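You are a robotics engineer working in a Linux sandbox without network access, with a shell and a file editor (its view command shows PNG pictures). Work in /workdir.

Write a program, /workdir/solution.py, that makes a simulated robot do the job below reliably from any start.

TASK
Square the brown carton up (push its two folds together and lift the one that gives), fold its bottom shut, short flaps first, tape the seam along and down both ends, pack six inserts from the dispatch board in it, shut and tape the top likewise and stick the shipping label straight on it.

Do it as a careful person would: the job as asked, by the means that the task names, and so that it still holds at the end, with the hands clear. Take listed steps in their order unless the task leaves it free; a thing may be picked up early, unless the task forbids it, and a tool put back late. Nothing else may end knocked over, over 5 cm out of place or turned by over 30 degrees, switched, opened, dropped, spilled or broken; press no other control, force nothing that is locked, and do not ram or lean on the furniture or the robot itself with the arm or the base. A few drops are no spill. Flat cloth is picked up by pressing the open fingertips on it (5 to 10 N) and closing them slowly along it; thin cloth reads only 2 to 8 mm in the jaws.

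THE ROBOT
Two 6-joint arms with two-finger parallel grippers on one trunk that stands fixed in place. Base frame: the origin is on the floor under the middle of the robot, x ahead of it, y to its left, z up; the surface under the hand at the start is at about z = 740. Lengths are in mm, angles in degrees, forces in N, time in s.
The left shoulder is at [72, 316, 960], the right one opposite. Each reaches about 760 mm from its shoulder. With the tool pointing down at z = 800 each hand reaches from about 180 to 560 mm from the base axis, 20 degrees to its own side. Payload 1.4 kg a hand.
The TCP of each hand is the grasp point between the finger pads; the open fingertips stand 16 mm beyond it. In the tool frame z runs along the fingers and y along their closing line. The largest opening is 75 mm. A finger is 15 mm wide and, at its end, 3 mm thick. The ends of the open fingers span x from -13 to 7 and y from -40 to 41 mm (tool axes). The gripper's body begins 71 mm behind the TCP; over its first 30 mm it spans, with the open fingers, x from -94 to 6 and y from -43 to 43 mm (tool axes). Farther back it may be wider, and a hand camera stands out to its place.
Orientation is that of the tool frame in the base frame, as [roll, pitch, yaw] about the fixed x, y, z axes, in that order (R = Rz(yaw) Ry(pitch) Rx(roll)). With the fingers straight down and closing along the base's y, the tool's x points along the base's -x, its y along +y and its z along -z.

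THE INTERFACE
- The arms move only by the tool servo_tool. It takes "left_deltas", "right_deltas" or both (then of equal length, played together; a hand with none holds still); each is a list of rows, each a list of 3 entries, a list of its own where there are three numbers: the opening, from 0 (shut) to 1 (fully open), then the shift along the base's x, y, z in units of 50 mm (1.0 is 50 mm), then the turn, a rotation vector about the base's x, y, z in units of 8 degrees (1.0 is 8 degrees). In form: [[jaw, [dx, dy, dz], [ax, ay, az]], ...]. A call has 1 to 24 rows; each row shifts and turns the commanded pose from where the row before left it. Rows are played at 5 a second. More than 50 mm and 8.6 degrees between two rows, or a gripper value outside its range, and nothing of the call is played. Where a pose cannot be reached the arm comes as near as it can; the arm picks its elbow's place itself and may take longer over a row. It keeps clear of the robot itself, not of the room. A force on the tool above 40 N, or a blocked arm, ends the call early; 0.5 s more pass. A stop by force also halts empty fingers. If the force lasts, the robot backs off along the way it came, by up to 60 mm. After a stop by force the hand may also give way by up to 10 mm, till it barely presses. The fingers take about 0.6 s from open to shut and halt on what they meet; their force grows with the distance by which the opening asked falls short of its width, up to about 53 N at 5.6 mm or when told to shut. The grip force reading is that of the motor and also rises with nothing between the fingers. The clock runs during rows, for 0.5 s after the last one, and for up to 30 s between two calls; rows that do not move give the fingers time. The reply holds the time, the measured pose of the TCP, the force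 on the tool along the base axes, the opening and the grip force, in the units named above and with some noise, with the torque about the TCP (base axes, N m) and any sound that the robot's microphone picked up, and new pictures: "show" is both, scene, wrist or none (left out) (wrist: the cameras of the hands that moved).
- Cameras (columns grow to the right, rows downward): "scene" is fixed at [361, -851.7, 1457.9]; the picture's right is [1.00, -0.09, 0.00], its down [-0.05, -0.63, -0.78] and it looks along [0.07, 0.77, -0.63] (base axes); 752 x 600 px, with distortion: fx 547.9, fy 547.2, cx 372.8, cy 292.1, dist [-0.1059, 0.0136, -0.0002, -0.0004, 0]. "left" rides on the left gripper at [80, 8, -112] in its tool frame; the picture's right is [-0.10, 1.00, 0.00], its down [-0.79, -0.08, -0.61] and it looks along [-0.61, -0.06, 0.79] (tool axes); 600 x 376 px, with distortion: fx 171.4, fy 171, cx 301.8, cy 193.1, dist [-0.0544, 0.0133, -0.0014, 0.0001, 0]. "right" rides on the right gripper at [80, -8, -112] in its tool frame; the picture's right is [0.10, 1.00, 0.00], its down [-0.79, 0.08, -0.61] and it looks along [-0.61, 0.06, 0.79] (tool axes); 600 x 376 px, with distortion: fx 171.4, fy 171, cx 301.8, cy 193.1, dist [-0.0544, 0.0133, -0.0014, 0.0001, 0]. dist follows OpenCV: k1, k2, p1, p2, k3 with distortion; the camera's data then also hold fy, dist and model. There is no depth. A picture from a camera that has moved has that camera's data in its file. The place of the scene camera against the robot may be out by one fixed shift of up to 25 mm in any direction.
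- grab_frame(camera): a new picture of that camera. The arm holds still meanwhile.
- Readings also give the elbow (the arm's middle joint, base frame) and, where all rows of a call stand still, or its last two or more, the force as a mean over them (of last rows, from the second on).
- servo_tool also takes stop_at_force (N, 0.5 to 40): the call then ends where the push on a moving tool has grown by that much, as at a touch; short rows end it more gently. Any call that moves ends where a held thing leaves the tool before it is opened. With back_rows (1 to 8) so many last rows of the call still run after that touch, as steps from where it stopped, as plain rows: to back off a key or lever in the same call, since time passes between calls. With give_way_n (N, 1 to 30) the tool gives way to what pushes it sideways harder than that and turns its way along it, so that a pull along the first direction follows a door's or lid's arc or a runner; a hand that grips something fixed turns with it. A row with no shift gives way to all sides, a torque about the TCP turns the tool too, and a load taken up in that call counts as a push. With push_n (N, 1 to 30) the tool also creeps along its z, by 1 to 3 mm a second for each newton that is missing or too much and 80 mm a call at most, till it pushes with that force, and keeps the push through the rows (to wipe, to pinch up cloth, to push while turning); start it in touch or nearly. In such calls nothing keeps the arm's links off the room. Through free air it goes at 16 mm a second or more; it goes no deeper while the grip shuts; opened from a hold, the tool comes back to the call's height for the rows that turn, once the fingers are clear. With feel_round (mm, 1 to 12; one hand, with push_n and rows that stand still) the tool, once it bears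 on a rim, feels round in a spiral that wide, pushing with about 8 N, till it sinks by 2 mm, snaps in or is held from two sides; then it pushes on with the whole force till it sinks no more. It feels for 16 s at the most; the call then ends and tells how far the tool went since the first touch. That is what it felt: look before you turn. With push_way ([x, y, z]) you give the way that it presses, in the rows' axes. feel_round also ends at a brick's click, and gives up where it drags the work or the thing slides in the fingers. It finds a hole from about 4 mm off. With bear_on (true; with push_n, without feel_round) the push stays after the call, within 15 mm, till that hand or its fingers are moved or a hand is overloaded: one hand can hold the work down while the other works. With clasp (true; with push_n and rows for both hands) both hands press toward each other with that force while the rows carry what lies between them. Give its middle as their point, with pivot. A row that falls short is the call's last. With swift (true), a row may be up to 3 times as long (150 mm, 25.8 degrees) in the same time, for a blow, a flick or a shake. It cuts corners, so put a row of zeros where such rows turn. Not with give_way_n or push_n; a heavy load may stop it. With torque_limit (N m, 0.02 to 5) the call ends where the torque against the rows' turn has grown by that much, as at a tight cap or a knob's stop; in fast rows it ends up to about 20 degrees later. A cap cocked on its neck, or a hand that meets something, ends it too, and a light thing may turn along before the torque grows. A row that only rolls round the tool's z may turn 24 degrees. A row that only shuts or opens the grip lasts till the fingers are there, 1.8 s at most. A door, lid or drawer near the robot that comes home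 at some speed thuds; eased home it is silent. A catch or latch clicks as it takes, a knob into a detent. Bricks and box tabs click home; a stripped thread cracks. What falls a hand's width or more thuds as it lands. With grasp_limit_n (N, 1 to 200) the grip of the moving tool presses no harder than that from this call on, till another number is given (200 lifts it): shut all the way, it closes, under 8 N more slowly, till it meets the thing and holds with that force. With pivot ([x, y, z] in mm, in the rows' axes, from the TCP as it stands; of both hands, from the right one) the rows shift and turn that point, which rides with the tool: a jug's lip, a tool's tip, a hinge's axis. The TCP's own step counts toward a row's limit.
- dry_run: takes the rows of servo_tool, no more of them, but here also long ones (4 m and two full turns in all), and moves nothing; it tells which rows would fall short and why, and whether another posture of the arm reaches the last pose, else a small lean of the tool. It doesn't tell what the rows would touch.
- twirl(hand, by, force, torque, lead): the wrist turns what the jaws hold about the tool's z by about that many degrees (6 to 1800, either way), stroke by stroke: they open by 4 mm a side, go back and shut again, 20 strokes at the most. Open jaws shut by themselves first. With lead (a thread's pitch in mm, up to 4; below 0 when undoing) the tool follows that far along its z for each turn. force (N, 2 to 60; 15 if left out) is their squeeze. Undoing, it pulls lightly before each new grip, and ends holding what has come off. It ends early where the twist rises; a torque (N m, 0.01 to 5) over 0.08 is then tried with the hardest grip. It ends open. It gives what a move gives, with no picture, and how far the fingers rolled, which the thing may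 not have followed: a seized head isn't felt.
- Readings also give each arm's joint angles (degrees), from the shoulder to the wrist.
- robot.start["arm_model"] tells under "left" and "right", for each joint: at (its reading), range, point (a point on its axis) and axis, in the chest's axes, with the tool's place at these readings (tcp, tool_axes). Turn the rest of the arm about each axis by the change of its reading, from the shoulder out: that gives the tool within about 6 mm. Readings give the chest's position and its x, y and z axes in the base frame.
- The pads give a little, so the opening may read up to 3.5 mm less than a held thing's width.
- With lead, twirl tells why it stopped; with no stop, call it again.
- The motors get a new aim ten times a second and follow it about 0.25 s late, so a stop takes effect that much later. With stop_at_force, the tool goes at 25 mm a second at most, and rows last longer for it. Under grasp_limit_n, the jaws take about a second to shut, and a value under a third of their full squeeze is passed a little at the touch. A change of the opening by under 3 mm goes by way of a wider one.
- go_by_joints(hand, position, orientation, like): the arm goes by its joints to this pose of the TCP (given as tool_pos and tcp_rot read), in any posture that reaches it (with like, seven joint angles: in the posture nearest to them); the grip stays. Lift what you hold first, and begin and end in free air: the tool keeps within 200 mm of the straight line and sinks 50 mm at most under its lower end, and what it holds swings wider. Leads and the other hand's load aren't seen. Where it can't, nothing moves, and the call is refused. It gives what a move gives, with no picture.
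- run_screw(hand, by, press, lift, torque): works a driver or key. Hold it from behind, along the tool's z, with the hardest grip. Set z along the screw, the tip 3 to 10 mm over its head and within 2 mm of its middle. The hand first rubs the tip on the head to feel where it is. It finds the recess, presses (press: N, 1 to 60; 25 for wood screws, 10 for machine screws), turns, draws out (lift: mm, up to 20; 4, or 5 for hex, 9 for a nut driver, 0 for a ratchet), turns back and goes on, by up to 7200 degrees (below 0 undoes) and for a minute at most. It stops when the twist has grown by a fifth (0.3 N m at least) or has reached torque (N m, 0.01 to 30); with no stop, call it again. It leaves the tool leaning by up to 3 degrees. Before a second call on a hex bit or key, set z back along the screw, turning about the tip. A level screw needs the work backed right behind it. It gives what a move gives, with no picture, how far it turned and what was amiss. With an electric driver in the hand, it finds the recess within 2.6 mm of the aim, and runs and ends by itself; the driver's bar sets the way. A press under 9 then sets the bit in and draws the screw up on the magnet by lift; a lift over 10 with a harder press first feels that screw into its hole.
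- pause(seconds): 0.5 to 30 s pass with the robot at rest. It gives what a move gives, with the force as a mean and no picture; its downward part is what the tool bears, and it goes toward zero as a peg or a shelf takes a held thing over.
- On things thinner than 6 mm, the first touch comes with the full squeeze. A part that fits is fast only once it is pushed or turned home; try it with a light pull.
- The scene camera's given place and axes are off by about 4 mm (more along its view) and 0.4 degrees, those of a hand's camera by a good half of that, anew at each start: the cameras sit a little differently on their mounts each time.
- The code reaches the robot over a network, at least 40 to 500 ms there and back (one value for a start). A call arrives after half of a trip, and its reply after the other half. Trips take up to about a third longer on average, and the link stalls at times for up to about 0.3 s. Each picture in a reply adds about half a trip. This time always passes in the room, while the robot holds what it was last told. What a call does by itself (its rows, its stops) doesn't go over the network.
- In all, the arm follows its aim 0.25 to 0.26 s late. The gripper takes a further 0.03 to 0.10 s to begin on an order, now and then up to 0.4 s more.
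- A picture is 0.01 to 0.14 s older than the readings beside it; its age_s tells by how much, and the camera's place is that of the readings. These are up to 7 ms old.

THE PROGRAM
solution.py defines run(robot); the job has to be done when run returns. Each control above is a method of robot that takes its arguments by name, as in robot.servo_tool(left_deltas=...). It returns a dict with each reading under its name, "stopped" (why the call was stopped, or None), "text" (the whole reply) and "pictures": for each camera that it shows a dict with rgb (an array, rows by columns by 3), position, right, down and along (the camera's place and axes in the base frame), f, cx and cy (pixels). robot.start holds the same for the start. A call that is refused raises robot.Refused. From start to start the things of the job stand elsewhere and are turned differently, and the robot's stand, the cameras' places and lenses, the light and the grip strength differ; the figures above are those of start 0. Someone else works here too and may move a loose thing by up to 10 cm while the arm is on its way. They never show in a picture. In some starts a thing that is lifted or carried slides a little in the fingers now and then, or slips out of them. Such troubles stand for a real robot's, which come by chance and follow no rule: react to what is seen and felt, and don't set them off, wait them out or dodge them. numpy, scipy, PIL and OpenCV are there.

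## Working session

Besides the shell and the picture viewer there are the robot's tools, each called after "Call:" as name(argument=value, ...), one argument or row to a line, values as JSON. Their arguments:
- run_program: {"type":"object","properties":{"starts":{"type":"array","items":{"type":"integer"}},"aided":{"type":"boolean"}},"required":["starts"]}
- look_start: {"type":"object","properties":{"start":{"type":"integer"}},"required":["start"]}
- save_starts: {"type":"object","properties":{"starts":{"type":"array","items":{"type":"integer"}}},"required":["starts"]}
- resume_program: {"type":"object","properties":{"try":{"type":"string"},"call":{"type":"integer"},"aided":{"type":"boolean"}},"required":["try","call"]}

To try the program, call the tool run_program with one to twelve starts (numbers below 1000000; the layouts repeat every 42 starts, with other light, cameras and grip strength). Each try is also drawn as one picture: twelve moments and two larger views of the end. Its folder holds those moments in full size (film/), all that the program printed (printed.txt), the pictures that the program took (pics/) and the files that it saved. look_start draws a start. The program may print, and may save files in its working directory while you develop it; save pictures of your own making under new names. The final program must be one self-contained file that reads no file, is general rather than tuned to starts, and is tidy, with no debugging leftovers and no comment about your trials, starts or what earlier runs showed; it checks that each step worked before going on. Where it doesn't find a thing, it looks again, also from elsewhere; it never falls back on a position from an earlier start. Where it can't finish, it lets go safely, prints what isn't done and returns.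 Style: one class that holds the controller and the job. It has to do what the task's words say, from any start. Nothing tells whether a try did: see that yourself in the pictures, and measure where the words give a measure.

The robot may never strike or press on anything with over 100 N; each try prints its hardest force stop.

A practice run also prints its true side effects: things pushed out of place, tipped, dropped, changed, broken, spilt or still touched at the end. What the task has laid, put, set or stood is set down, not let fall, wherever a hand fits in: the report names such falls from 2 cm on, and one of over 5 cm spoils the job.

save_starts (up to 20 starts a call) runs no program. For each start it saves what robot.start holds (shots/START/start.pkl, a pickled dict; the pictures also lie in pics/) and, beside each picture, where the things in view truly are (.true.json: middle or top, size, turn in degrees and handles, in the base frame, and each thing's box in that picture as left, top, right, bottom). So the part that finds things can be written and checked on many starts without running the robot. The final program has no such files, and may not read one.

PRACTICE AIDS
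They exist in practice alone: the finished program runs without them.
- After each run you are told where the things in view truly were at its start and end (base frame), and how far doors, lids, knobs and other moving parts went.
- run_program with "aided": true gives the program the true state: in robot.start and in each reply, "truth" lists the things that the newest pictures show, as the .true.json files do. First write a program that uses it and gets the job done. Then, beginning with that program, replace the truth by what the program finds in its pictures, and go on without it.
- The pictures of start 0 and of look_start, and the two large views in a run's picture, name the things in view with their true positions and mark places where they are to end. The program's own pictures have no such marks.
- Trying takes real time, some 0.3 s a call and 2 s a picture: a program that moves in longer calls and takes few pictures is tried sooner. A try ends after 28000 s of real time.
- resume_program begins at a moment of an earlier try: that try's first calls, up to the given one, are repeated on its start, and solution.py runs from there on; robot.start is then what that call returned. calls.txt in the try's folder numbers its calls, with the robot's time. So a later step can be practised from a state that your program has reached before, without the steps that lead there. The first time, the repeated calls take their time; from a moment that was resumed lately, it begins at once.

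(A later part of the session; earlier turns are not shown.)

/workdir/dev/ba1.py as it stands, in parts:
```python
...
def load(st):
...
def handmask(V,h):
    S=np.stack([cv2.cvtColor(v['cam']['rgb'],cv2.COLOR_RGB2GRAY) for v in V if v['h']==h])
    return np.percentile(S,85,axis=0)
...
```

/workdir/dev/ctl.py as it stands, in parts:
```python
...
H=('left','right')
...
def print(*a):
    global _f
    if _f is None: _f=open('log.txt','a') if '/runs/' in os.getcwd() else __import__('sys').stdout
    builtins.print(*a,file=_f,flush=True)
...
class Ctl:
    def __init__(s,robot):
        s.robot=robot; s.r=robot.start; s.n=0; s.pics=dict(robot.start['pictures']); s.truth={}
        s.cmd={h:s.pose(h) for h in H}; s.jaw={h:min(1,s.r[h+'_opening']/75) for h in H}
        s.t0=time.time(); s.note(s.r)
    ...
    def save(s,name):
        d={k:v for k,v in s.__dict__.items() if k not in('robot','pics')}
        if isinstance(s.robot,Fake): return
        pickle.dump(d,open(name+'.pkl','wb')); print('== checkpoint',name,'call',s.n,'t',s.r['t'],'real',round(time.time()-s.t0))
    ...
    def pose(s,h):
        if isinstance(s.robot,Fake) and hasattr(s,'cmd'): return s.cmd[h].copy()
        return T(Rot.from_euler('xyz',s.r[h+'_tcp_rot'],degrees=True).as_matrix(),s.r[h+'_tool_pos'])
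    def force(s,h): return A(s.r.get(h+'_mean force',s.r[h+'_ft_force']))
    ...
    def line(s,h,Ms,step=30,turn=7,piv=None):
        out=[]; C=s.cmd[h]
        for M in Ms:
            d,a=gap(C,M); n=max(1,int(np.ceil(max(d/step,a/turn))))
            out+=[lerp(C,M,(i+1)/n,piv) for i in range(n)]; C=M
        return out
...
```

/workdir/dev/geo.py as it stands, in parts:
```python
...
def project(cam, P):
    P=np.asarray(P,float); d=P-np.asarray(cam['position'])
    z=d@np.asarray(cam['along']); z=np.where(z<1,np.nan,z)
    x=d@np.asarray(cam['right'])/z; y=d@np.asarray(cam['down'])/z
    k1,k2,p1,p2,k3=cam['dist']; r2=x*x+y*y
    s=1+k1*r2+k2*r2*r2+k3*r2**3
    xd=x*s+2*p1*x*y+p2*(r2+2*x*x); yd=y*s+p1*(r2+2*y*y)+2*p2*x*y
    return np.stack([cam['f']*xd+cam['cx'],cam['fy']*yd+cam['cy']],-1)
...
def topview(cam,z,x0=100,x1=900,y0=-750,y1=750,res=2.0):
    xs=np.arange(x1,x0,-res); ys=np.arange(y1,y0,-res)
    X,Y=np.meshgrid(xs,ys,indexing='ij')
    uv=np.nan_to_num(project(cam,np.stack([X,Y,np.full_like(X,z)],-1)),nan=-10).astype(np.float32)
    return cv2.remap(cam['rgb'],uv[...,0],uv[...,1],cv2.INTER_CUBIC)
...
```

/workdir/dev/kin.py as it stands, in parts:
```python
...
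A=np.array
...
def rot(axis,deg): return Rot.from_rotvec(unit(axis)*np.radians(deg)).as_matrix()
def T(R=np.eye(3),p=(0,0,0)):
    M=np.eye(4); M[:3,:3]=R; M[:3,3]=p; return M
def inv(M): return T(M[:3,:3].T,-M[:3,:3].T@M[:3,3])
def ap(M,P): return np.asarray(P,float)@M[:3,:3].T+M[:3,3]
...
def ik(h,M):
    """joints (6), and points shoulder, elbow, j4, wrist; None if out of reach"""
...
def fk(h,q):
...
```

View /tmp/m.png

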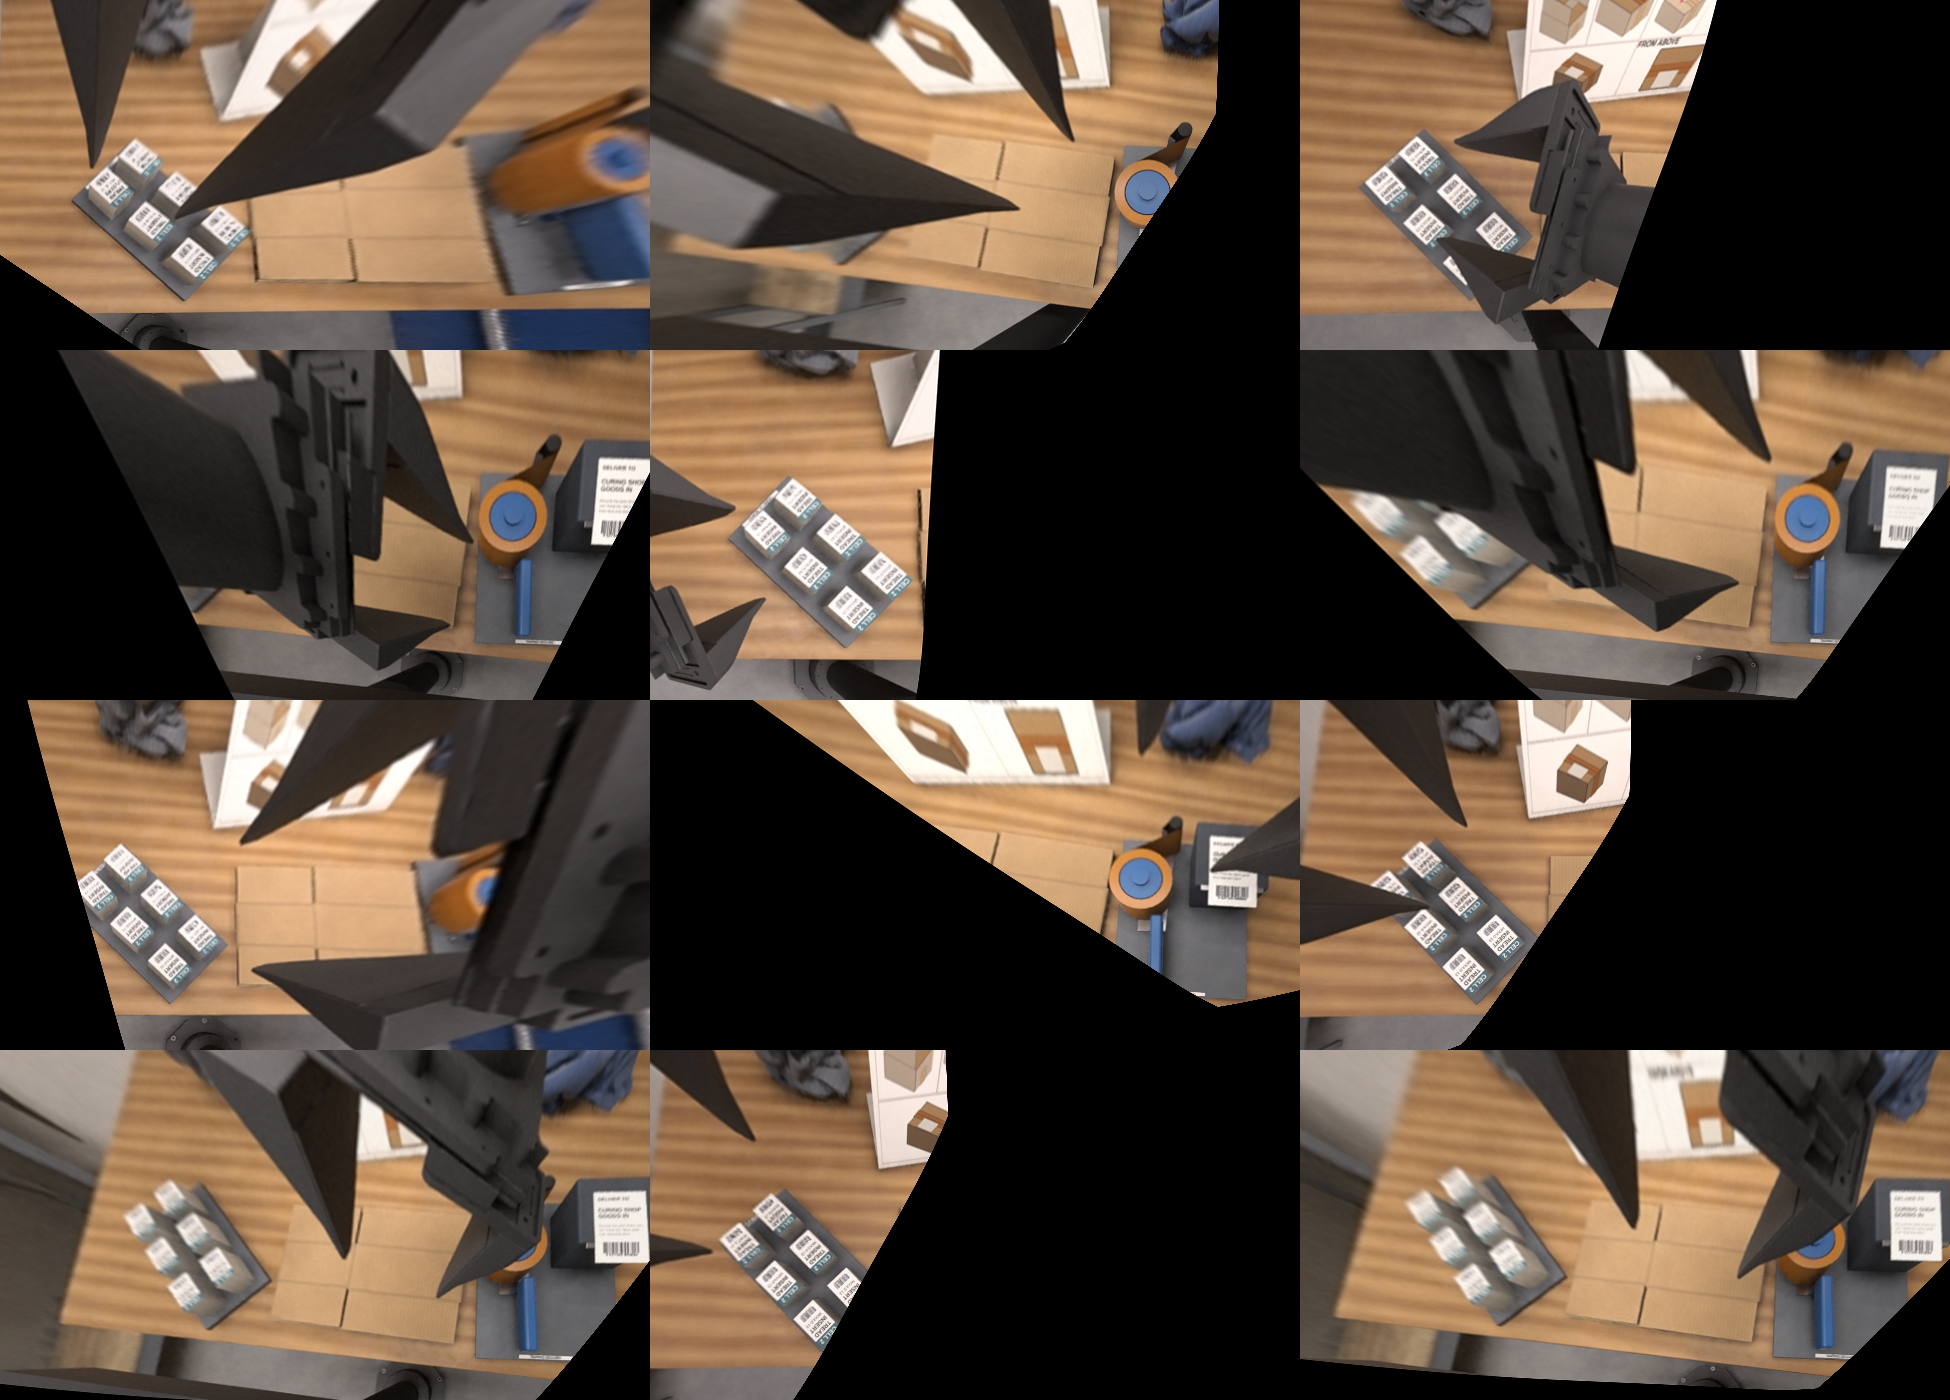

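```bash
cd /workdir/dev; cat > ba2.py <<'E'
from ba1 import *
X0,X1,Y0,Y1,RES,ZP=150,900,-750,750,1.6,770
xs=np.arange(X1,X0,-RES); ys=np.arange(Y1,Y0,-RES)
G=np.stack([*np.meshgrid(xs,ys,indexing='ij'),np.full((len(xs),len(ys)),ZP)],-1)
sift=cv2.SIFT_create(contrastThreshold=0.025,edgeThreshold=6)
def feats(cam,mask):
    uv=np.nan_to_num(project(cam,G),nan=-10).astype(np.float32)
    g=cv2.cvtColor(cam['rgb'],cv2.COLOR_RGB2GRAY)
    im=cv2.remap(g,uv[...,0],uv[...,1],cv2.INTER_CUBIC)
    ok=cv2.remap(mask,uv[...,0],uv[...,1],cv2.INTER_NEAREST)>0
    d=G-cam['position']; n=np.linalg.norm(d,axis=-1); ok&=(-d[...,2]/n>.45)&(d@A(cam['along'])/n>.42)
    ok=cv2.erode(ok.astype(np.uint8),np.ones((13,13),np.uint8))
    kp=sift.detect(im,ok); seen=set(); K=[]
    for k in kp:
        key=(round(k.pt[0]),round(k.pt[1]),round(k.size))
        if key in seen or k.size>16: continue
        seen.add(key); k.angle=0; K.append(k)
    if len(K)<3: return None
    K,D=sift.compute(im,K); p=A([k.pt for k in K])
    D=np.sqrt(D/D.sum(1,keepdims=True))
    W=np.c_[X1-p[:,1]*RES,Y1-p[:,0]*RES,np.full(len(p),ZP)]
    R=np.stack([cam['right'],cam['down'],cam['along']],1); r=(W-cam['position'])@R
    return W,D,r/np.linalg.norm(r,axis=1,keepdims=True)
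def match(a,b):
    d=1-a[1]@b[1].T; far=np.linalg.norm(a[0][:,None]-b[0][None],axis=-1)>75; d[far]=2
    i=np.arange(len(d)); j=d.argmin(1); s=np.partition(d,1,axis=1)
    ok=(d.argmin(0)[j]==i)&(s[:,0]<.7*s[:,1])&(s[:,0]<.1)
    return i[ok],j[ok]
if __name__=='__main__':
  for st in range(6):
    V,S=load(st); t=time.time()
    M={h:(cv2.dilate((handmask(V,h)<110).astype(np.uint8),np.ones((9,9),np.uint8))==0).astype(np.uint8) for h in H}
    for m in M.values(): m[:150]=1
    F=[feats(v['cam'],M[v['h']]) for v in V]; out=[]
    for i in range(len(V)):
        for j in range(i):
            if F[i] is None or F[j] is None: continue
            a,b=match(F[i],F[j])
            if len(a)>=4: out.append(np.c_[np.full(len(a),i),np.full(len(a),j),F[i][2][a],F[j][2][b]])
    out=np.vstack(out); print(st,[f and len(f[0]) for f in F],len(out),np.bincount(out[:,:2].astype(int).ravel()),time.time()-t)
    for v in V: v['cam']={k:x for k,x in v['cam'].items() if k!='rgb'}
    pickle.dump((V,out,{k:v for k,v in S.items()}),open(f'/tmp/ba{st}.pk','wb'))
E
python3 ba2.py
```

```text
0 [232, 49, 368, 101, 361, 92, 308, 116, 256, 209, 296, 154, 293, 156, 241, 148, 249, 97, 204, 36, 270, 108, 271, 129, 375, 146, 235, 108, 276, 128, 233, 71, 307, 207, 188, 98, 217, 43, 282, 112, 263, 61, 235, 108] 19633 [1123  113 1703  276 1596  336 1858  307 1574  424 1553  368 1385  491 1707  367 1336  244 1316  107 1247  233 1859  360 1600  252 1443  122 1471
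  366 1419  154 1760  398 1166  314 1229  111 1625  374 1590  134 1596  259] 8.071353197097778
1 [65, 58, 128, 128, 245, 114, 163, 117, 158, 137, 240, 86, 165, 153, 140, 192, 111, 55, 144, 41, 175, 116, 173, 145, 107, 120, 183, 67, 158, 170, 157, 81, 204, 221, 162, 132, 194, 57, 179, 111, 192, 83, 205, 85] 17819 [ 504  116  866  612 1785  512 1266  478 1207  737 1468  296 1284  656 1201  563  820  174 1030  110 1162  337 1421  582  848  413 1246  158 1017
  641  857  183 1562  486 1330  590 1200  139 1384  569 1566  283 1637  342] 7.228791952133179
2 [88, 72, 182, 92, 252, 121, 181, 128, 223, 269, 206, 182, 182, 226, 207, 230, 172, 97, 241, 54, 268, 168, 246, 110, 184, 165, 152, 263, 175, 154, 105, 64, 226, 269, 161, 154, 210, 115, 169, 46, 240, 74, 174, 109] 19072 [ 656  206 1148  199 1686  263 1485  280 1603 1068 1529  653 1191  887 1642  364 1170  174 1663  150 1733  346 1950  170 1238  206 1332  542 1231
  256  855  202 1791  180 1203  337 1404  285 1378  109 1693  120 1470   96] 7.702632904052734
3 [227, 116, 424, 149, 325, 221, 284, 182, 276, 171, 293, 122, 322, 272, 245, 301, 261, 120, 218, 80, 202, 254, 295, 197, 383, 205, 262, 176, 296, 231, 258, 123, 336, 304, 157, 264, 225, 134, 247, 131, 275, 123, 258, 94] 19311 [1136  224 1596  440 1366  585 1596  517 1430  371 1513  263 1268  750 1434  489 1384  313 1118  218  781  398 1709  417 1454  407 1522  315 1496
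  626 1391  337 1676  353  842  713 1228  286 1266  351 1282  289 1284  188] 8.499354362487793
4 [227, 83, 394, 79, 312, 65, 315, 91, 207, 56, 306, 37, 309, 71, 220, 100, 238, 65, 168, 59, 202, 115, 236, 102, 212, 72, 242, 72, 268, 112, 241, 61, 341, 148, 217, 90, 183, 68, 236, 28, 209, 60, 327, 45] 16147 [ 770  155 1454  290 1655  250 1634  319  899   73 1504   85 1372  278 1260  157 1263  177  847  130  713  298 1239  278  869  208 1419  220 1436
  400 1351  169 1721  183 1142  349  924  169 1437  138 1127  221 1669   42] 7.427406072616577
5 [248, 112, 457, 131, 259, 165, 238, 140, 165, 101, 241, 70, 322, 169, 247, 236, 202, 96, 204, 101, 157, 181, 171, 119, 274, 135, 209, 128, 207, 183, 274, 135, 265, 229, 123, 160, 131, 104, 149, 90, 131, 170, 258, 64] 15560 [1091  364 1416  472 1144  567 1269  538  900  201 1132  178 1165  557 1366  539 1042  314  828  219  513  418  948  393 1074  312 1134  309 1067
  622 1314  475 1388  415  628  581  567  274  793  281  595  477 1168   72] 7.641668319702148
```

```bash
cd /workdir/dev; cat > ba3.py <<'E'
import pickle,sys
from ctl import *
import scipy.sparse as sp
np.set_printoptions(precision=2,suppress=True,linewidth=200)
def camT(c):
    R=np.stack([c['right'],c['down'],c['along']],1); U,_,W=np.linalg.svd(R); return T(U@W,c['position'])
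def tw(x): return T(Rot.from_rotvec(np.radians(x[3:])).as_matrix(),x[:3])
def epi(u,v,pi,pj):
    t=pj-pi; return 171*(t*np.cross(u,v)).sum(1)/np.sqrt((np.cross(t,u)**2).sum(1)+(np.cross(t,v)**2).sum(1)+1e-9)
def system(C,m,sig):
    """normal equations in the cameras' base-frame twists (mm, deg)"""
    i,j=m[:,0].astype(int),m[:,1].astype(int)
    u=np.einsum('nab,nb->na',C[i,:3,:3],m[:,2:5]); v=np.einsum('nab,nb->na',C[j,:3,:3],m[:,5:8]); pi,pj=C[i,:3,3],C[j,:3,3]
    e=epi(u,v,pi,pj); Ji=[];Jj=[]; k=1e-4
    for a in np.eye(3): d=(epi(u,v,pi+k*a,pj)-e)/k; Ji.append(d); Jj.append(-d)
    for a in np.eye(3):
        Ji.append((epi(u+np.radians(k)*np.cross(a,u),v,pi,pj)-e)/k); Jj.append((epi(u,v+np.radians(k)*np.cross(a,v),pi,pj)-e)/k)
    n=len(e); J=sp.csr_matrix((np.c_[A(Ji).T,A(Jj).T].ravel(),(np.repeat(np.arange(n),12),np.c_[6*i[:,None]+np.arange(6),6*j[:,None]+np.arange(6)].ravel())),shape=(n,6*len(C)))
    w=1/(1+(e/sig)**2)**2/sig**2/6
    return (J.T@sp.diags(w)@J).toarray(),J.T@(w*e),e
def diff(C1,C0): return np.c_[C1[:,:3,3]-C0[:,:3,3],np.degrees(Rot.from_matrix(C1[:,:3,:3]@C0[:,:3,:3].transpose(0,2,1)).as_rotvec())]
def prep(st):
    V,m,S=pickle.load(open(f'/tmp/ba{st}.pk','rb'))
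    mount={h:inv(T(Rot.from_euler('xyz',S[h+'_tcp_rot'],degrees=True).as_matrix(),S[h+'_tool_pos']))@camT(S['pictures'][h]) for h in H}
    for v in V: v['C']=camT(v['cam']); v['q']=ik(v['h'],v['C']@inv(mount[v['h']]))[0]
    return V,m,mount,S
def solve(model,sd,V,m,re=None,x=None,sigs=(12,8,5,3,2,1.5,1,.7,.7,.7)):
    n=len(sd); x=np.zeros(n) if x is None else x.copy(); y=np.zeros((len(V),6))
    for sig in sigs:
        C0=model(x); D=np.stack([diff(model(x+1e-3*sd[k]*np.eye(n)[k]),C0).ravel()/(1e-3*sd[k]) for k in range(n)],1)
        C=C0.copy(); C[:,:3,3]+=y[:,:3]; C[:,:3,:3]=Rot.from_rotvec(np.radians(y[:,3:])).as_matrix()@C[:,:3,:3]
        N,g,e=system(C,m,sig)
        if re is None: x-=np.linalg.solve(D.T@N@D+np.diag(1/sd**2),D.T@g+x/sd**2); cov=np.linalg.inv(D.T@N@D+np.diag(1/sd**2))
        else:
            D=np.c_[D,np.eye(y.size)]; s=np.r_[sd,np.tile(re,len(V))]; z=np.r_[x,y.ravel()]
            Hm=D.T@N@D+np.diag(1/s**2); z-=np.linalg.solve(Hm,D.T@g+z/s**2); x,y=z[:n],z[n:].reshape(-1,6); cov=np.linalg.inv(Hm)[:n,:n]
    return x,y,e,C,np.sqrt(np.diag(cov))
if __name__=='__main__':
  for st in range(6):
    V,m,mount,S=prep(st)
    if st==0: print(mount)
    def model(x):
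        x=x.reshape(2,12); return A([fk(v['h'],v['q']+x[H.index(v['h']),:6])@mount[v['h']]@tw(x[H.index(v['h']),6:]) for v in V])
    sd=np.tile([3]*6+[2,2,2,.3,.3,.3],2).astype(float)
    x,y,e,C,s=solve(model,sd,V,m)
    print(st,'med',np.median(abs(e)).round(2),(abs(e)<1).mean().round(2)); print(x.reshape(2,12))
    x,y,e,C,s=solve(model,sd,V,m,re=[2,2,2,.5,.5,.5],x=x,sigs=(3,2,1,.7,.5,.5,.5))
    print(st,'med',np.median(abs(e)).round(2),(abs(e)<1).mean().round(2),'re',y[::2].std(0),y[1::2].std(0)); print(x.reshape(2,12)); 
    pickle.dump((x,y,C),open(f'/tmp/bs{st}.pk','wb'))
  print(s.reshape(2,12))
E
time python3 ba3.py
```

```text
{'left': array([[  -0.1 ,   -0.79,   -0.61,   79.19],
       [   1.  ,   -0.08,   -0.06,    7.9 ],
       [   0.  ,   -0.61,    0.79, -112.85],
       [   0.  ,    0.  ,    0.  ,    1.  ]]), 'right': array([[   0.1 ,   -0.79,   -0.61,   79.9 ],
       [   1.  ,    0.08,    0.06,   -6.3 ],
       [   0.  ,   -0.61,    0.79, -112.08],
       [   0.  ,    0.  ,    0.  ,    1.  ]])}
0 med 0.37 0.82
[[-0.    0.09 -0.01 -4.65  0.15 -0.28 -2.25  1.49 -3.2  -0.02 -0.03  0.11]
 [ 0.   -0.69  0.56 -0.49 -2.64 -7.82  0.55  4.3  -2.91  0.3  -0.12 -0.23]]
0 med 0.14 0.84 re [0.5  0.58 0.51 0.17 0.12 0.18] [0.5  0.36 0.3  0.12 0.16 0.16]
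[[-0.   -0.13 -0.27 -4.52  0.27 -0.11 -1.64 -0.4  -0.75 -0.07 -0.11  0.02]
 [ 0.    0.18 -0.25 -0.17 -2.48 -7.82 -0.47  1.58 -1.3   0.03  0.02 -0.05]]
1 med 0.31 0.89
[[-1.73  0.71  0.27  1.48  1.96 -0.5  -1.02  0.9  -2.57 -0.23  0.14  0.17]
 [ 2.05 -0.62  0.34 -1.84  1.41 -0.21  1.77  2.43 -0.91  0.11 -0.05 -0.15]]
1 med 0.12 0.91 re [0.58 0.51 0.47 0.16 0.13 0.17] [0.43 0.28 0.28 0.12 0.14 0.17]
[[-0.96  0.41  0.08  1.46  1.99 -0.43 -0.14  0.37 -1.03 -0.11  0.01  0.02]
 [ 1.85  0.02  0.15 -1.87  1.48 -0.39  0.28  0.81  0.06 -0.1   0.09  0.05]]
2 med 0.37 0.82
[[-1.01  0.82  0.04  3.52  0.84  3.65 -2.28 -0.4  -2.87 -0.43  0.39  0.39]
 [ 1.99  0.23 -0.04  0.01  2.28 -1.4   0.91  3.19 -3.59 -0.13 -0.02 -0.09]]
2 med 0.15 0.85 re [0.56 0.48 0.62 0.15 0.16 0.18] [0.49 0.31 0.28 0.11 0.13 0.14]
[[-1.21  0.59  0.28  3.05  1.    3.95 -1.22  0.14 -0.57 -0.12  0.21  0.18]
 [ 2.29  0.63 -0.71  0.25  2.23 -1.22  0.88  2.05 -0.6  -0.05 -0.02 -0.09]]
3 med 0.39 0.79
[[-0.71  0.92  0.25 -4.84 -3.   -1.47 -1.12  0.24 -5.64  0.07  0.03  0.11]
 [-0.88 -0.43  0.35 -1.89  1.03  3.52  0.82  4.41 -1.43 -0.19 -0.1  -0.09]]
3 med 0.14 0.84 re [0.6  0.64 0.67 0.2  0.12 0.21] [0.54 0.36 0.3  0.14 0.17 0.16]
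[[-0.07  0.38  0.07 -4.54 -2.68 -1.44 -0.07 -1.41 -2.34  0.04 -0.13 -0.08]
 [-0.81  0.06  0.24 -2.26  1.2   3.46  0.62  2.89  0.41 -0.22 -0.02 -0.01]]
4 med 0.29 0.89
[[ 0.35 -0.29  0.33 -0.25  1.27  2.37 -1.74  1.2   1.27  0.08  0.15  0.19]
 [ 0.07 -0.96  0.67  0.97  0.1   4.34  3.23  0.63 -0.98  0.23  0.12 -0.05]]
4 med 0.14 0.91 re [0.62 0.51 0.42 0.14 0.12 0.19] [0.5  0.27 0.28 0.08 0.12 0.14]
[[ 0.6  -0.19  0.28 -0.43  1.38  2.37 -0.22  0.56  1.1  -0.02 -0.02 -0.03]
 [-0.   -0.5   0.53  0.77  0.22  4.34  3.11  0.29  0.09  0.17  0.17 -0.  ]]
5 med 0.42 0.82
[[-0.28  0.02  1.13  0.51  1.26 -0.01 -2.78  1.81 -3.78  0.    0.15  0.28]
 [ 1.1   0.2   0.25  0.05  2.24 -0.92  1.13  0.89 -3.69  0.18  0.06 -0.03]]
5 med 0.16 0.88 re [0.71 0.63 0.59 0.22 0.16 0.29] [0.51 0.36 0.34 0.11 0.17 0.18]
[[-0.09  0.07  1.02  0.35  1.37 -0.03 -1.3  -0.42 -1.06 -0.12 -0.01  0.07]
 [ 1.07  0.24 -0.13  0.22  2.36 -0.96  1.04 -0.06 -1.59  0.16  0.12  0.02]]
[[0.46 0.38 0.59 0.54 0.18 0.36 0.84 0.84 1.37 0.13 0.2  0.24]
 [0.4  0.51 0.75 0.73 0.23 0.38 0.92 0.92 1.3  0.16 0.21 0.25]]
real	0m17.053s
user	0m27.261s
sys	0m0.334s
```

```bash
cd /workdir/dev; cat > ba4.py <<'E'
from ba3 import *
def grav(h,q):
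    def U(q):
        M=fk(h,q); _,(S,E,J4,W),_=ik(h,M)
        return 9.81e-3*(1.2*(S+E)[2]/2+1.0*(E+J4)[2]/2+.4*J4[2]+.9*ap(M,[-25,0,-120])[2])
    return -A([(U(q+.01*e)-U(q))/np.radians(.01) for e in np.eye(6)])
for st in range(6):
    V,m,mount,S=prep(st)
    for v in V: v['g']=grav(v['h'],v['q']); v['s']=np.tanh(v['dq']/2); v['e']=v['qc']-v['q']
    if st==0: print('g',A([v['g'] for v in V]).mean(0),A([v['g'] for v in V]).std(0))
    x0,_,_=pickle.load(open(f'/tmp/bs{st}.pk','rb'))
    for name,fs,s2 in [('flex',[lambda v:v['g']],[.2,.2,.2,1,1,1]),('dir',[lambda v:v['s']],[.5]*6),('sg',[lambda v:np.tanh(v['g']/.05)],[.5]*6),
        ('all',[lambda v:v['g'],lambda v:v['s'],lambda v:np.tanh(v['g']/.05)],[.2,.2,.2,1,1,1]+[.5]*12)]:
        Fv=[A([f(v) for f in fs]) for v in V]
        def model(x):
            c=x[24:].reshape(-1,6); x=x[:24].reshape(2,12)
            return A([fk(v['h'],v['q']+x[H.index(v['h']),:6]+(c*F).sum(0))@mount[v['h']]@tw(x[H.index(v['h']),6:]) for v,F in zip(V,Fv)])
        sd=np.r_[np.tile([3]*6+[2,2,2,.3,.3,.3],2),s2]
        x,y,e,C,s=solve(model,sd,V,m,x=np.r_[x0,np.zeros(len(s2))],sigs=(2,1.5,1,.7,.5,.5))
        print(st,name,'med',np.median(abs(e)).round(3),x[24:])
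E
time python3 ba4.py
```

```text
g [-0.    5.55  4.36  0.03  0.07 -0.01] [0.   2.01 0.3  0.22 0.22 0.06]
0 flex med 0.31 [ 0.    0.04 -0.02  1.11  1.83  1.44]
0 dir med 0.268 [-0.14 -0.01 -0.05 -0.06 -0.12 -0.17]
0 sg med 0.326 [0.   0.   0.01 0.1  0.13 0.21]
0 all med 0.227 [ 0.    0.02  0.06  0.69  1.    0.6  -0.17  0.02 -0.   -0.01 -0.12 -0.1  -0.    0.03 -0.01  0.03  0.01  0.02]
1 flex med 0.246 [ 0.    0.06 -0.04  1.18  1.64  0.67]
1 dir med 0.233 [-0.11 -0.03 -0.07 -0.09 -0.06 -0.17]
1 sg med 0.258 [0.   0.02 0.01 0.13 0.11 0.2 ]
1 all med 0.198 [ 0.    0.03 -0.03  0.55  0.51 -0.2  -0.12 -0.01 -0.03 -0.03 -0.06 -0.12  0.    0.02  0.02  0.06  0.05  0.04]
2 flex med 0.321 [ 0.    0.08 -0.06  1.15  1.21  0.36]
2 dir med 0.308 [-0.1  -0.07 -0.08 -0.09 -0.04 -0.17]
2 sg med 0.304 [0.   0.03 0.   0.17 0.07 0.14]
2 all med 0.257 [ 0.    0.03 -0.03  0.06  0.11  0.18 -0.14 -0.02 -0.03 -0.01 -0.07 -0.06  0.    0.03  0.01  0.18  0.06  0.02]
3 flex med 0.336 [ 0.    0.06 -0.18  1.28  1.72  1.6 ]
3 dir med 0.318 [-0.12  0.01 -0.05 -0.06 -0.12 -0.14]
3 sg med 0.352 [-0.    0.03  0.01  0.1   0.11  0.24]
3 all med 0.269 [-0.    0.03 -0.12  0.74  1.11 -0.03 -0.14  0.03 -0.    0.   -0.14 -0.07 -0.    0.04  0.02  0.08 -0.    0.11]
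4 flex med 0.259 [ 0.    0.03 -0.08  0.97  0.84  1.13]
4 dir med 0.244 [-0.09 -0.03 -0.07 -0.07 -0.07 -0.17]
4 sg med 0.256 [ 0.   -0.02  0.03  0.12  0.04  0.14]
4 all med 0.22 [ 0.    0.02  0.02  0.24  0.12 -0.37 -0.13 -0.   -0.02 -0.02 -0.08 -0.1   0.   -0.01  0.02  0.1   0.04  0.  ]
5 flex med 0.366 [ 0.    0.02 -0.11  1.23  1.39  2.44]
5 dir med 0.326 [-0.11 -0.06 -0.02 -0.12 -0.14 -0.23]
5 sg med 0.342 [0.   0.03 0.03 0.15 0.15 0.39]
5 all med 0.267 [ 0.    0.04  0.    0.25  0.49 -0.12 -0.14 -0.02  0.03 -0.03 -0.14 -0.15  0.    0.03  0.01  0.15  0.09  0.13]
real	0m31.845s
user	0m45.809s
sys	0m0.459s
```

```bash
cd /workdir/dev; cat > lay.py <<'E'
import pickle,cv2,numpy as np
from geo import *
from kin import *
from PIL import Image
tiles=[]
for s in range(42):
    S=pickle.load(open(f'../shots/{s}/start.pkl','rb')); c=S['pictures']['scene']
    im=topview(c,745,100,900,-720,720,4.6).copy()
    px=lambda p:(int((720-p[1])/4.6),int((900-p[0])/4.6))
    cv2.drawMarker(im,px((435,-52)),(255,0,0),0,8); cv2.putText(im,str(s),(3,15),0,.5,(0,255,0),1)
    for x in (200,400,600): cv2.line(im,px((x,720)),px((x,690)),(0,255,0))
    tiles.append(im)
Image.fromarray(np.vstack([np.hstack(tiles[i:i+6]) for i in range(0,42,6)])).save('/tmp/m.png')
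E
python3 lay.py; ls ../shots/0 ../shots/0/pics
```

```text
../shots/0:
pics
start.pkl

../shots/0/pics:
000_left.json
000_left.png
000_left.true.json
000_right.json
000_right.png
000_right.true.json
000_scene.json
000_scene.png
000_scene.true.json
```

View /tmp/m.png

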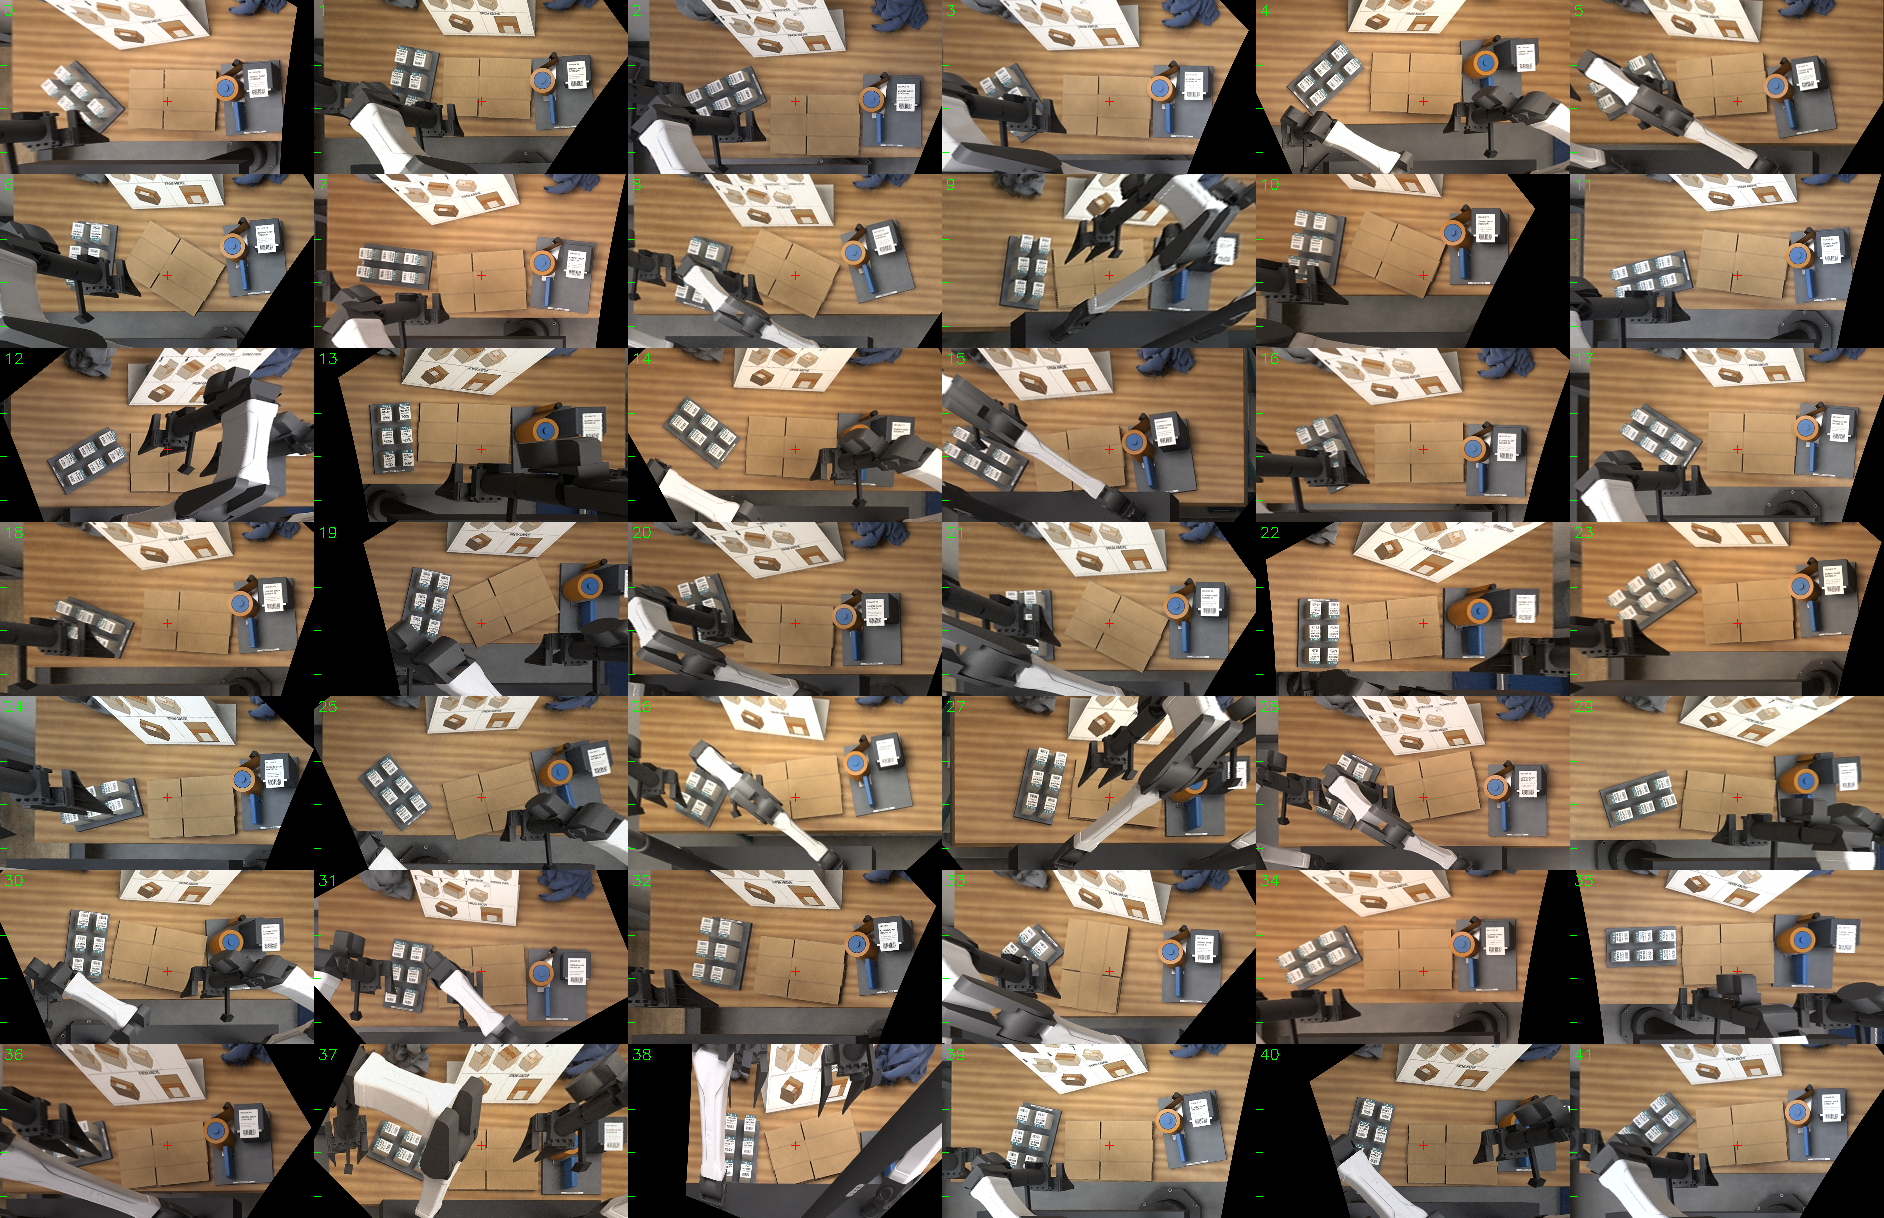

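```bash
cd /workdir/dev; cat > lay2.py <<'E'
import pickle,json,glob,numpy as np
from kin import *
np.set_printoptions(precision=0,suppress=True,linewidth=200)
def truth(s):
    S=pickle.load(open(f'/workdir/shots/{s}/start.pkl','rb')); t={}; ins={}
    for f in glob.glob(f'/workdir/shots/{s}/pics/*.true.json'):
        j=json.load(open(f)); j=j if isinstance(j,list) else j.get('things',j)
        for e in j:
            if e['name']=='insert': ins[tuple(e['centre'])]=e
            else: t[e['name']]=e
    return S,t,list(ins.values())
if __name__=='__main__':
  for s in range(42):
    S,t,ins=truth(s)
    f=lambda n:(np.r_[t[n]['centre'][:2],t[n]['yaw']] if n in t else None)
    if s==0: print(list(t), t['brown carton'])
    b=f('taping board'); B=T(rot(Z,b[2]+90),[b[0],b[1],0]) if b is not None else None
    rel=lambda n: np.r_[ap(inv(B),t[n]['centre'])[:2],(t[n]['yaw']-b[2]+45)%90-45] if n in t and B is not None else None
    print(s,'C',f('brown carton'),'D',f('dispatch board'),'T',b,'g',rel('blue tape gun'),'l',rel('shipping label'),'f',rel('label feeder'),len(ins))
E
python3 lay2.py
```

```text
['brown carton', 'brown carton inside', 'shipping label', 'brown carton front bottom flap', 'brown carton left bottom flap', 'brown carton back bottom flap', 'brown carton right bottom flap', 'brown carton left wall', 'brown carton back wall', 'brown carton right wall'] {'name': 'brown carton', 'centre': [429.0, 29.0, 742.0], 'size': [240.0, 101.0, 4.0], 'yaw': -92.0, 'tilt': 0, 'foot_top_z': [740.0, 743.0], 'box': [96, 211, 181, 236]}
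0 C [429.  29. -92.] D None T None g None l None f None 6
1 C None D [ 533.  281. -102.] T None g None l None f None 6
2 C [338. -74. -91.] D [463. 243.  23.] T None g None l None f None 6
3 C [410.  71. -92.] D [421. 392. 122.] T None g None l None f None 6
4 C [520.  72. -93.] D None T None g None l None f None 6
5 C None D [490. 461.  30.] T None g None l None f None 6
6 C None D None T None g None l None f None 6
7 C [395.  50. -86.] D [473. 365. 173.] T None g None l None f None 6
8 C None D [ 469.  368. -106.] T None g None l None f None 6
9 C [411.  61. -85.] D [426. 321.  82.] T None g None l None f None 6
10 C None D [550. 416. -99.] T None g None l None f None 6
11 C None D [432. 356.  14.] T None g None l None f None 6
12 C [385. -15. -90.] D [ 394.  300. -151.] T None g None l None f None 6
13 C [521. 140. -93.] D [500. 382. -86.] T None g None l None f None 6
14 C [436.  67. -93.] D None T None g None l None f None 6
15 C [362. 133. -84.] D None T None g None l None f None 6
16 C [416.  28. -89.] D [410. 336. -64.] T None g None l None f None 6
17 C [490. -23. -92.] D None T None g None l None f None 6
18 C [449. -78. -94.] D [417. 265. -22.] T None g None l None f None 6
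19 C [485. -54. -66.] D None T None g None l None f None 6
20 C [369.  53. -93.] D None T None g None l None f None 6
21 C None D [436. 304.  92.] T None g None l None f None 6
22 C [424. 150. -84.] D None T None g None l None f None 6
23 C [458. -26. -86.] D None T None g None l None f None 6
24 C [398. -66. -87.] D [413. 255.  15.] T None g None l None f None 6
25 C [422.  -2. -76.] D None T None g None l None f None 6
26 C None D [479. 372.  63.] T None g None l None f None 6
27 C [468.  -9. -97.] D [490. 256.  77.] T None g None l None f None 6
28 C [436.  11. -79.] D [443. 318.  64.] T None g None l None f None 6
29 C [408.  87. -97.] D None T None g None l None f None 6
30 C [ 493.   76. -101.] D None T None g None l None f None 6
31 C [411.  26. -87.] D [ 420.  282. -100.] T None g None l None f None 6
32 C None D [533. 274.  81.] T None g None l None f None 6
33 C [381.  12.  -8.] D [489. 311.  43.] T None g None l None f None 6
34 C None D None T None g None l None f None 6
35 C [510.  69. -89.] D [548. 375.   2.] T None g None l None f None 6
36 C [384.  35. -84.] D None T None g None l None f None 6
37 C [385. -15. -90.] D None T None g None l None f None 6
38 C [385. -69. -76.] D [385. 201. -95.] T None g None l None f None 6
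39 C None D [479. 306.  77.] T None g None l None f None 6
40 C [383. -90. -91.] D None T None g None l None f None 6
41 C [502.  26. -85.] D [ 539.  341. -138.] T None g None l None f None 6
```

```bash
cd /workdir/runs; for r in 006 007 014; do echo "#### $r"; cat ${r}_start0/solution.py; done; cut -c1-220 007_start0/log.txt | head -50
```

```text
#### 006
import sys; sys.path.insert(0,'/workdir/dev')
from ctl import *
TIP=A([-3,0,16.])
def tip(R,p): return T(R,A(p,float)-R@TIP)
def run(robot):
    c=Ctl(robot)
    Rl=rot(X,-35)@DOWN; Rr=rot(X,8)@DOWN
    Lf=A([425,149,741.]); Rf=A([392,-260,741.])
    c.go(tip(Rl,Lf+[0,18,90]),tip(Rr,Rf+[0,-16,120]),jaws=dict(left=0,right=0),joint=True,hold=1); c.log('above'); c.keep('a','scene','left','right')
    c.go(tip(Rl,Lf+[0,18,15]),tip(Rr,Rf+[0,-16,15]),step=15,hold=2); c.log('near')
    for i in range(3):
        c.go(shift(c.cmd['left'],[0,0,-8]),shift(c.cmd['right'],[0,0,-8]),step=4,hold=2); c.log('down')
    c.keep('b','scene','left','right'); c.angles()
    c.go(shift(c.cmd['left'],[0,0,6]),shift(c.cmd['right'],[0,0,8]),step=4,hold=2); c.log('up')
    for i in range(4):
        c.go(shift(c.cmd['left'],[0,-6,0]),shift(c.cmd['right'],[0,7,0]),step=4,hold=2); c.log('in'); c.snap('scene'); c.angles()
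    c.keep('c','scene','left','right')
    c.save('pressed')
    P0=c.cmd['right'].copy()
    for a in [8,16,30,45,60,75,90]:
        t=np.radians(a)
        c.go(right=shift(P0,[0,170*(1-np.cos(t)),170*np.sin(t)]),step=8,hold=2); c.log(f'arc{a}'); c.keep(f'd{a}','scene','left'); c.angles()
    c.save('up')
    c.go(right=shift(c.cmd['right'],[0,-60,10]),step=8,hold=2); c.log('back'); c.keep('e','scene','left'); c.angles()
    c.go(right=shift(c.cmd['right'],[0,-100,40]),step=8,hold=2); c.log('back'); c.keep('f','scene','left'); c.angles()
#### 007
import sys; sys.path.insert(0,'/workdir/dev')
from ctl import *
TIP=A([-3,0,16.])
def tip(R,p,t=TIP): return T(R,A(p,float)-R@t)
def run(robot):
    c=Ctl(robot); c.load('006_start0','up')
    # slide right
    c.go(shift(c.cmd['left'],[0,-120,2]),shift(c.cmd['right'],[0,-120,0]),step=10,hold=1); c.log('slid'); c.snap('scene'); c.angles()
    # nest
    p=ap(c.cmd['right'],TIP)+[20,0,-12]; Rr=rot(X,35)@DOWN
    n=8; M0=c.cmd['right']; M1=tip(Rr,p,A([-3,-25,16.]))
    pl=ap(c.cmd['left'],TIP); ML=tip(rot(X,-55)@DOWN,pl+[0,0,2])
    c.play({'right':[lerp(M0,M1,(i+1)/n,TIP) for i in range(n)],'left':[lerp(c.cmd['left'],ML,(i+1)/n,TIP) for i in range(n)]},{'right':np.linspace(0,0.66,n)}); c.log('nest'); c.keep('a','scene','left','right'); c.angles()
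    P0=c.cmd['right'].copy()
    def at(a,dz=0):
        t=np.radians(a); return shift(P0,[0,-170*np.cos(t),170*np.sin(t)-170+dz])
    for a in [100,110,118]:
        c.go(right=at(a,-8),step=8,hold=1); c.log(f'arc{a}'); c.snap('scene'); c.angles()
    c.save('nest')
    c.go(right=at(118,-25),step=8,hold=1); c.log(f'press'); c.snap('scene'); c.angles()
    c.go(left=shift(c.cmd['left'],[0,130,110]),step=20,hold=1); c.go(left=shift(c.cmd['left'],[-60,120,50]),step=30); c.log('left away'); c.keep('b','scene','left'); c.angles()
    for top in [130,145,160]:
        c.go(right=[at(a,-20) for a in range(118,top+1,3)],step=10,hold=1); c.log(f'arc{top}'); c.keep(f'c{top}','scene','left'); c.angles()
        c.go(right=[at(a,-10) for a in range(top,100,-6)]+[at(95,0),at(85,5),at(75,20),at(65,40)],step=20,hold=1); c.log('released'); c.keep(f'r{top}','scene','left'); c.angles()
        c.save(f'rel{top}')
        if top<160: c.go(right=[at(a,-20) for a in range(75,118,6)],step=15)
#### 014
import sys; sys.path.insert(0,'/workdir/dev')
from ctl import *
EDGE=A([-13,0,16.])
def clasp(h,cen,yaw,pitch,out,F=0,beta=62):
    Yc=rot(Z,yaw)@Y*SG[h]
    M=tip(side(h,beta,pitch,yaw),A(cen,float)+Yc*(122+out),EDGE)
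    return bias(h,M,[(TIP,-Yc*F+Z*(0.7 if F else 0))])
def run(robot):
    c=Ctl(robot); c.load('007_start0','rel160')
    c.snap('scene'); c.angles(); c.call('pause',seconds=30); c.snap('scene'); c.angles()
    cen=A([436-30,-24,835.]); yaw=-2; p0=34; F=4
    c.go(**both(lambda h:clasp(h,cen+[0,0,110],yaw,p0,50)),joint=True,jaws=dict(left=0,right=0))
    c.go(**both(lambda h:clasp(h,cen,yaw,p0,25)),hold=1); c.log('beside')
    c.go(**both(lambda h:clasp(h,cen,yaw,p0,0,F)),step=6,hold=2); c.log('clasped'); c.snap('scene'); c.angles()
    for x,z,p in [(0,50,0),(-5,110,20),(-15,145,50),(-25,145,76),(-25,125,82)]:
        c.go(**both(lambda h:clasp(h,cen+[x,0,z],yaw,p0+p,0,F)),step=12,turn=4); c.log('turn'); c.snap('scene'); c.angles()
    c.go(**both(lambda h:[clasp(h,[395,-24,915],yaw,115,0,F),clasp(h,[405,-24,895],yaw,115,0,F)]),step=8,hold=1); c.log('down'); c.snap('scene'); c.angles()
    c.go(**both(lambda h:clasp(h,[405,-24,905],yaw,110,30)),step=8,hold=1); c.log('released'); c.keep('c','scene'); c.angles()
    c.call('pause',seconds=20); c.snap('scene'); c.angles()
    c.save('stood')cut: 007_start0/log.txt: No such file or directory
```

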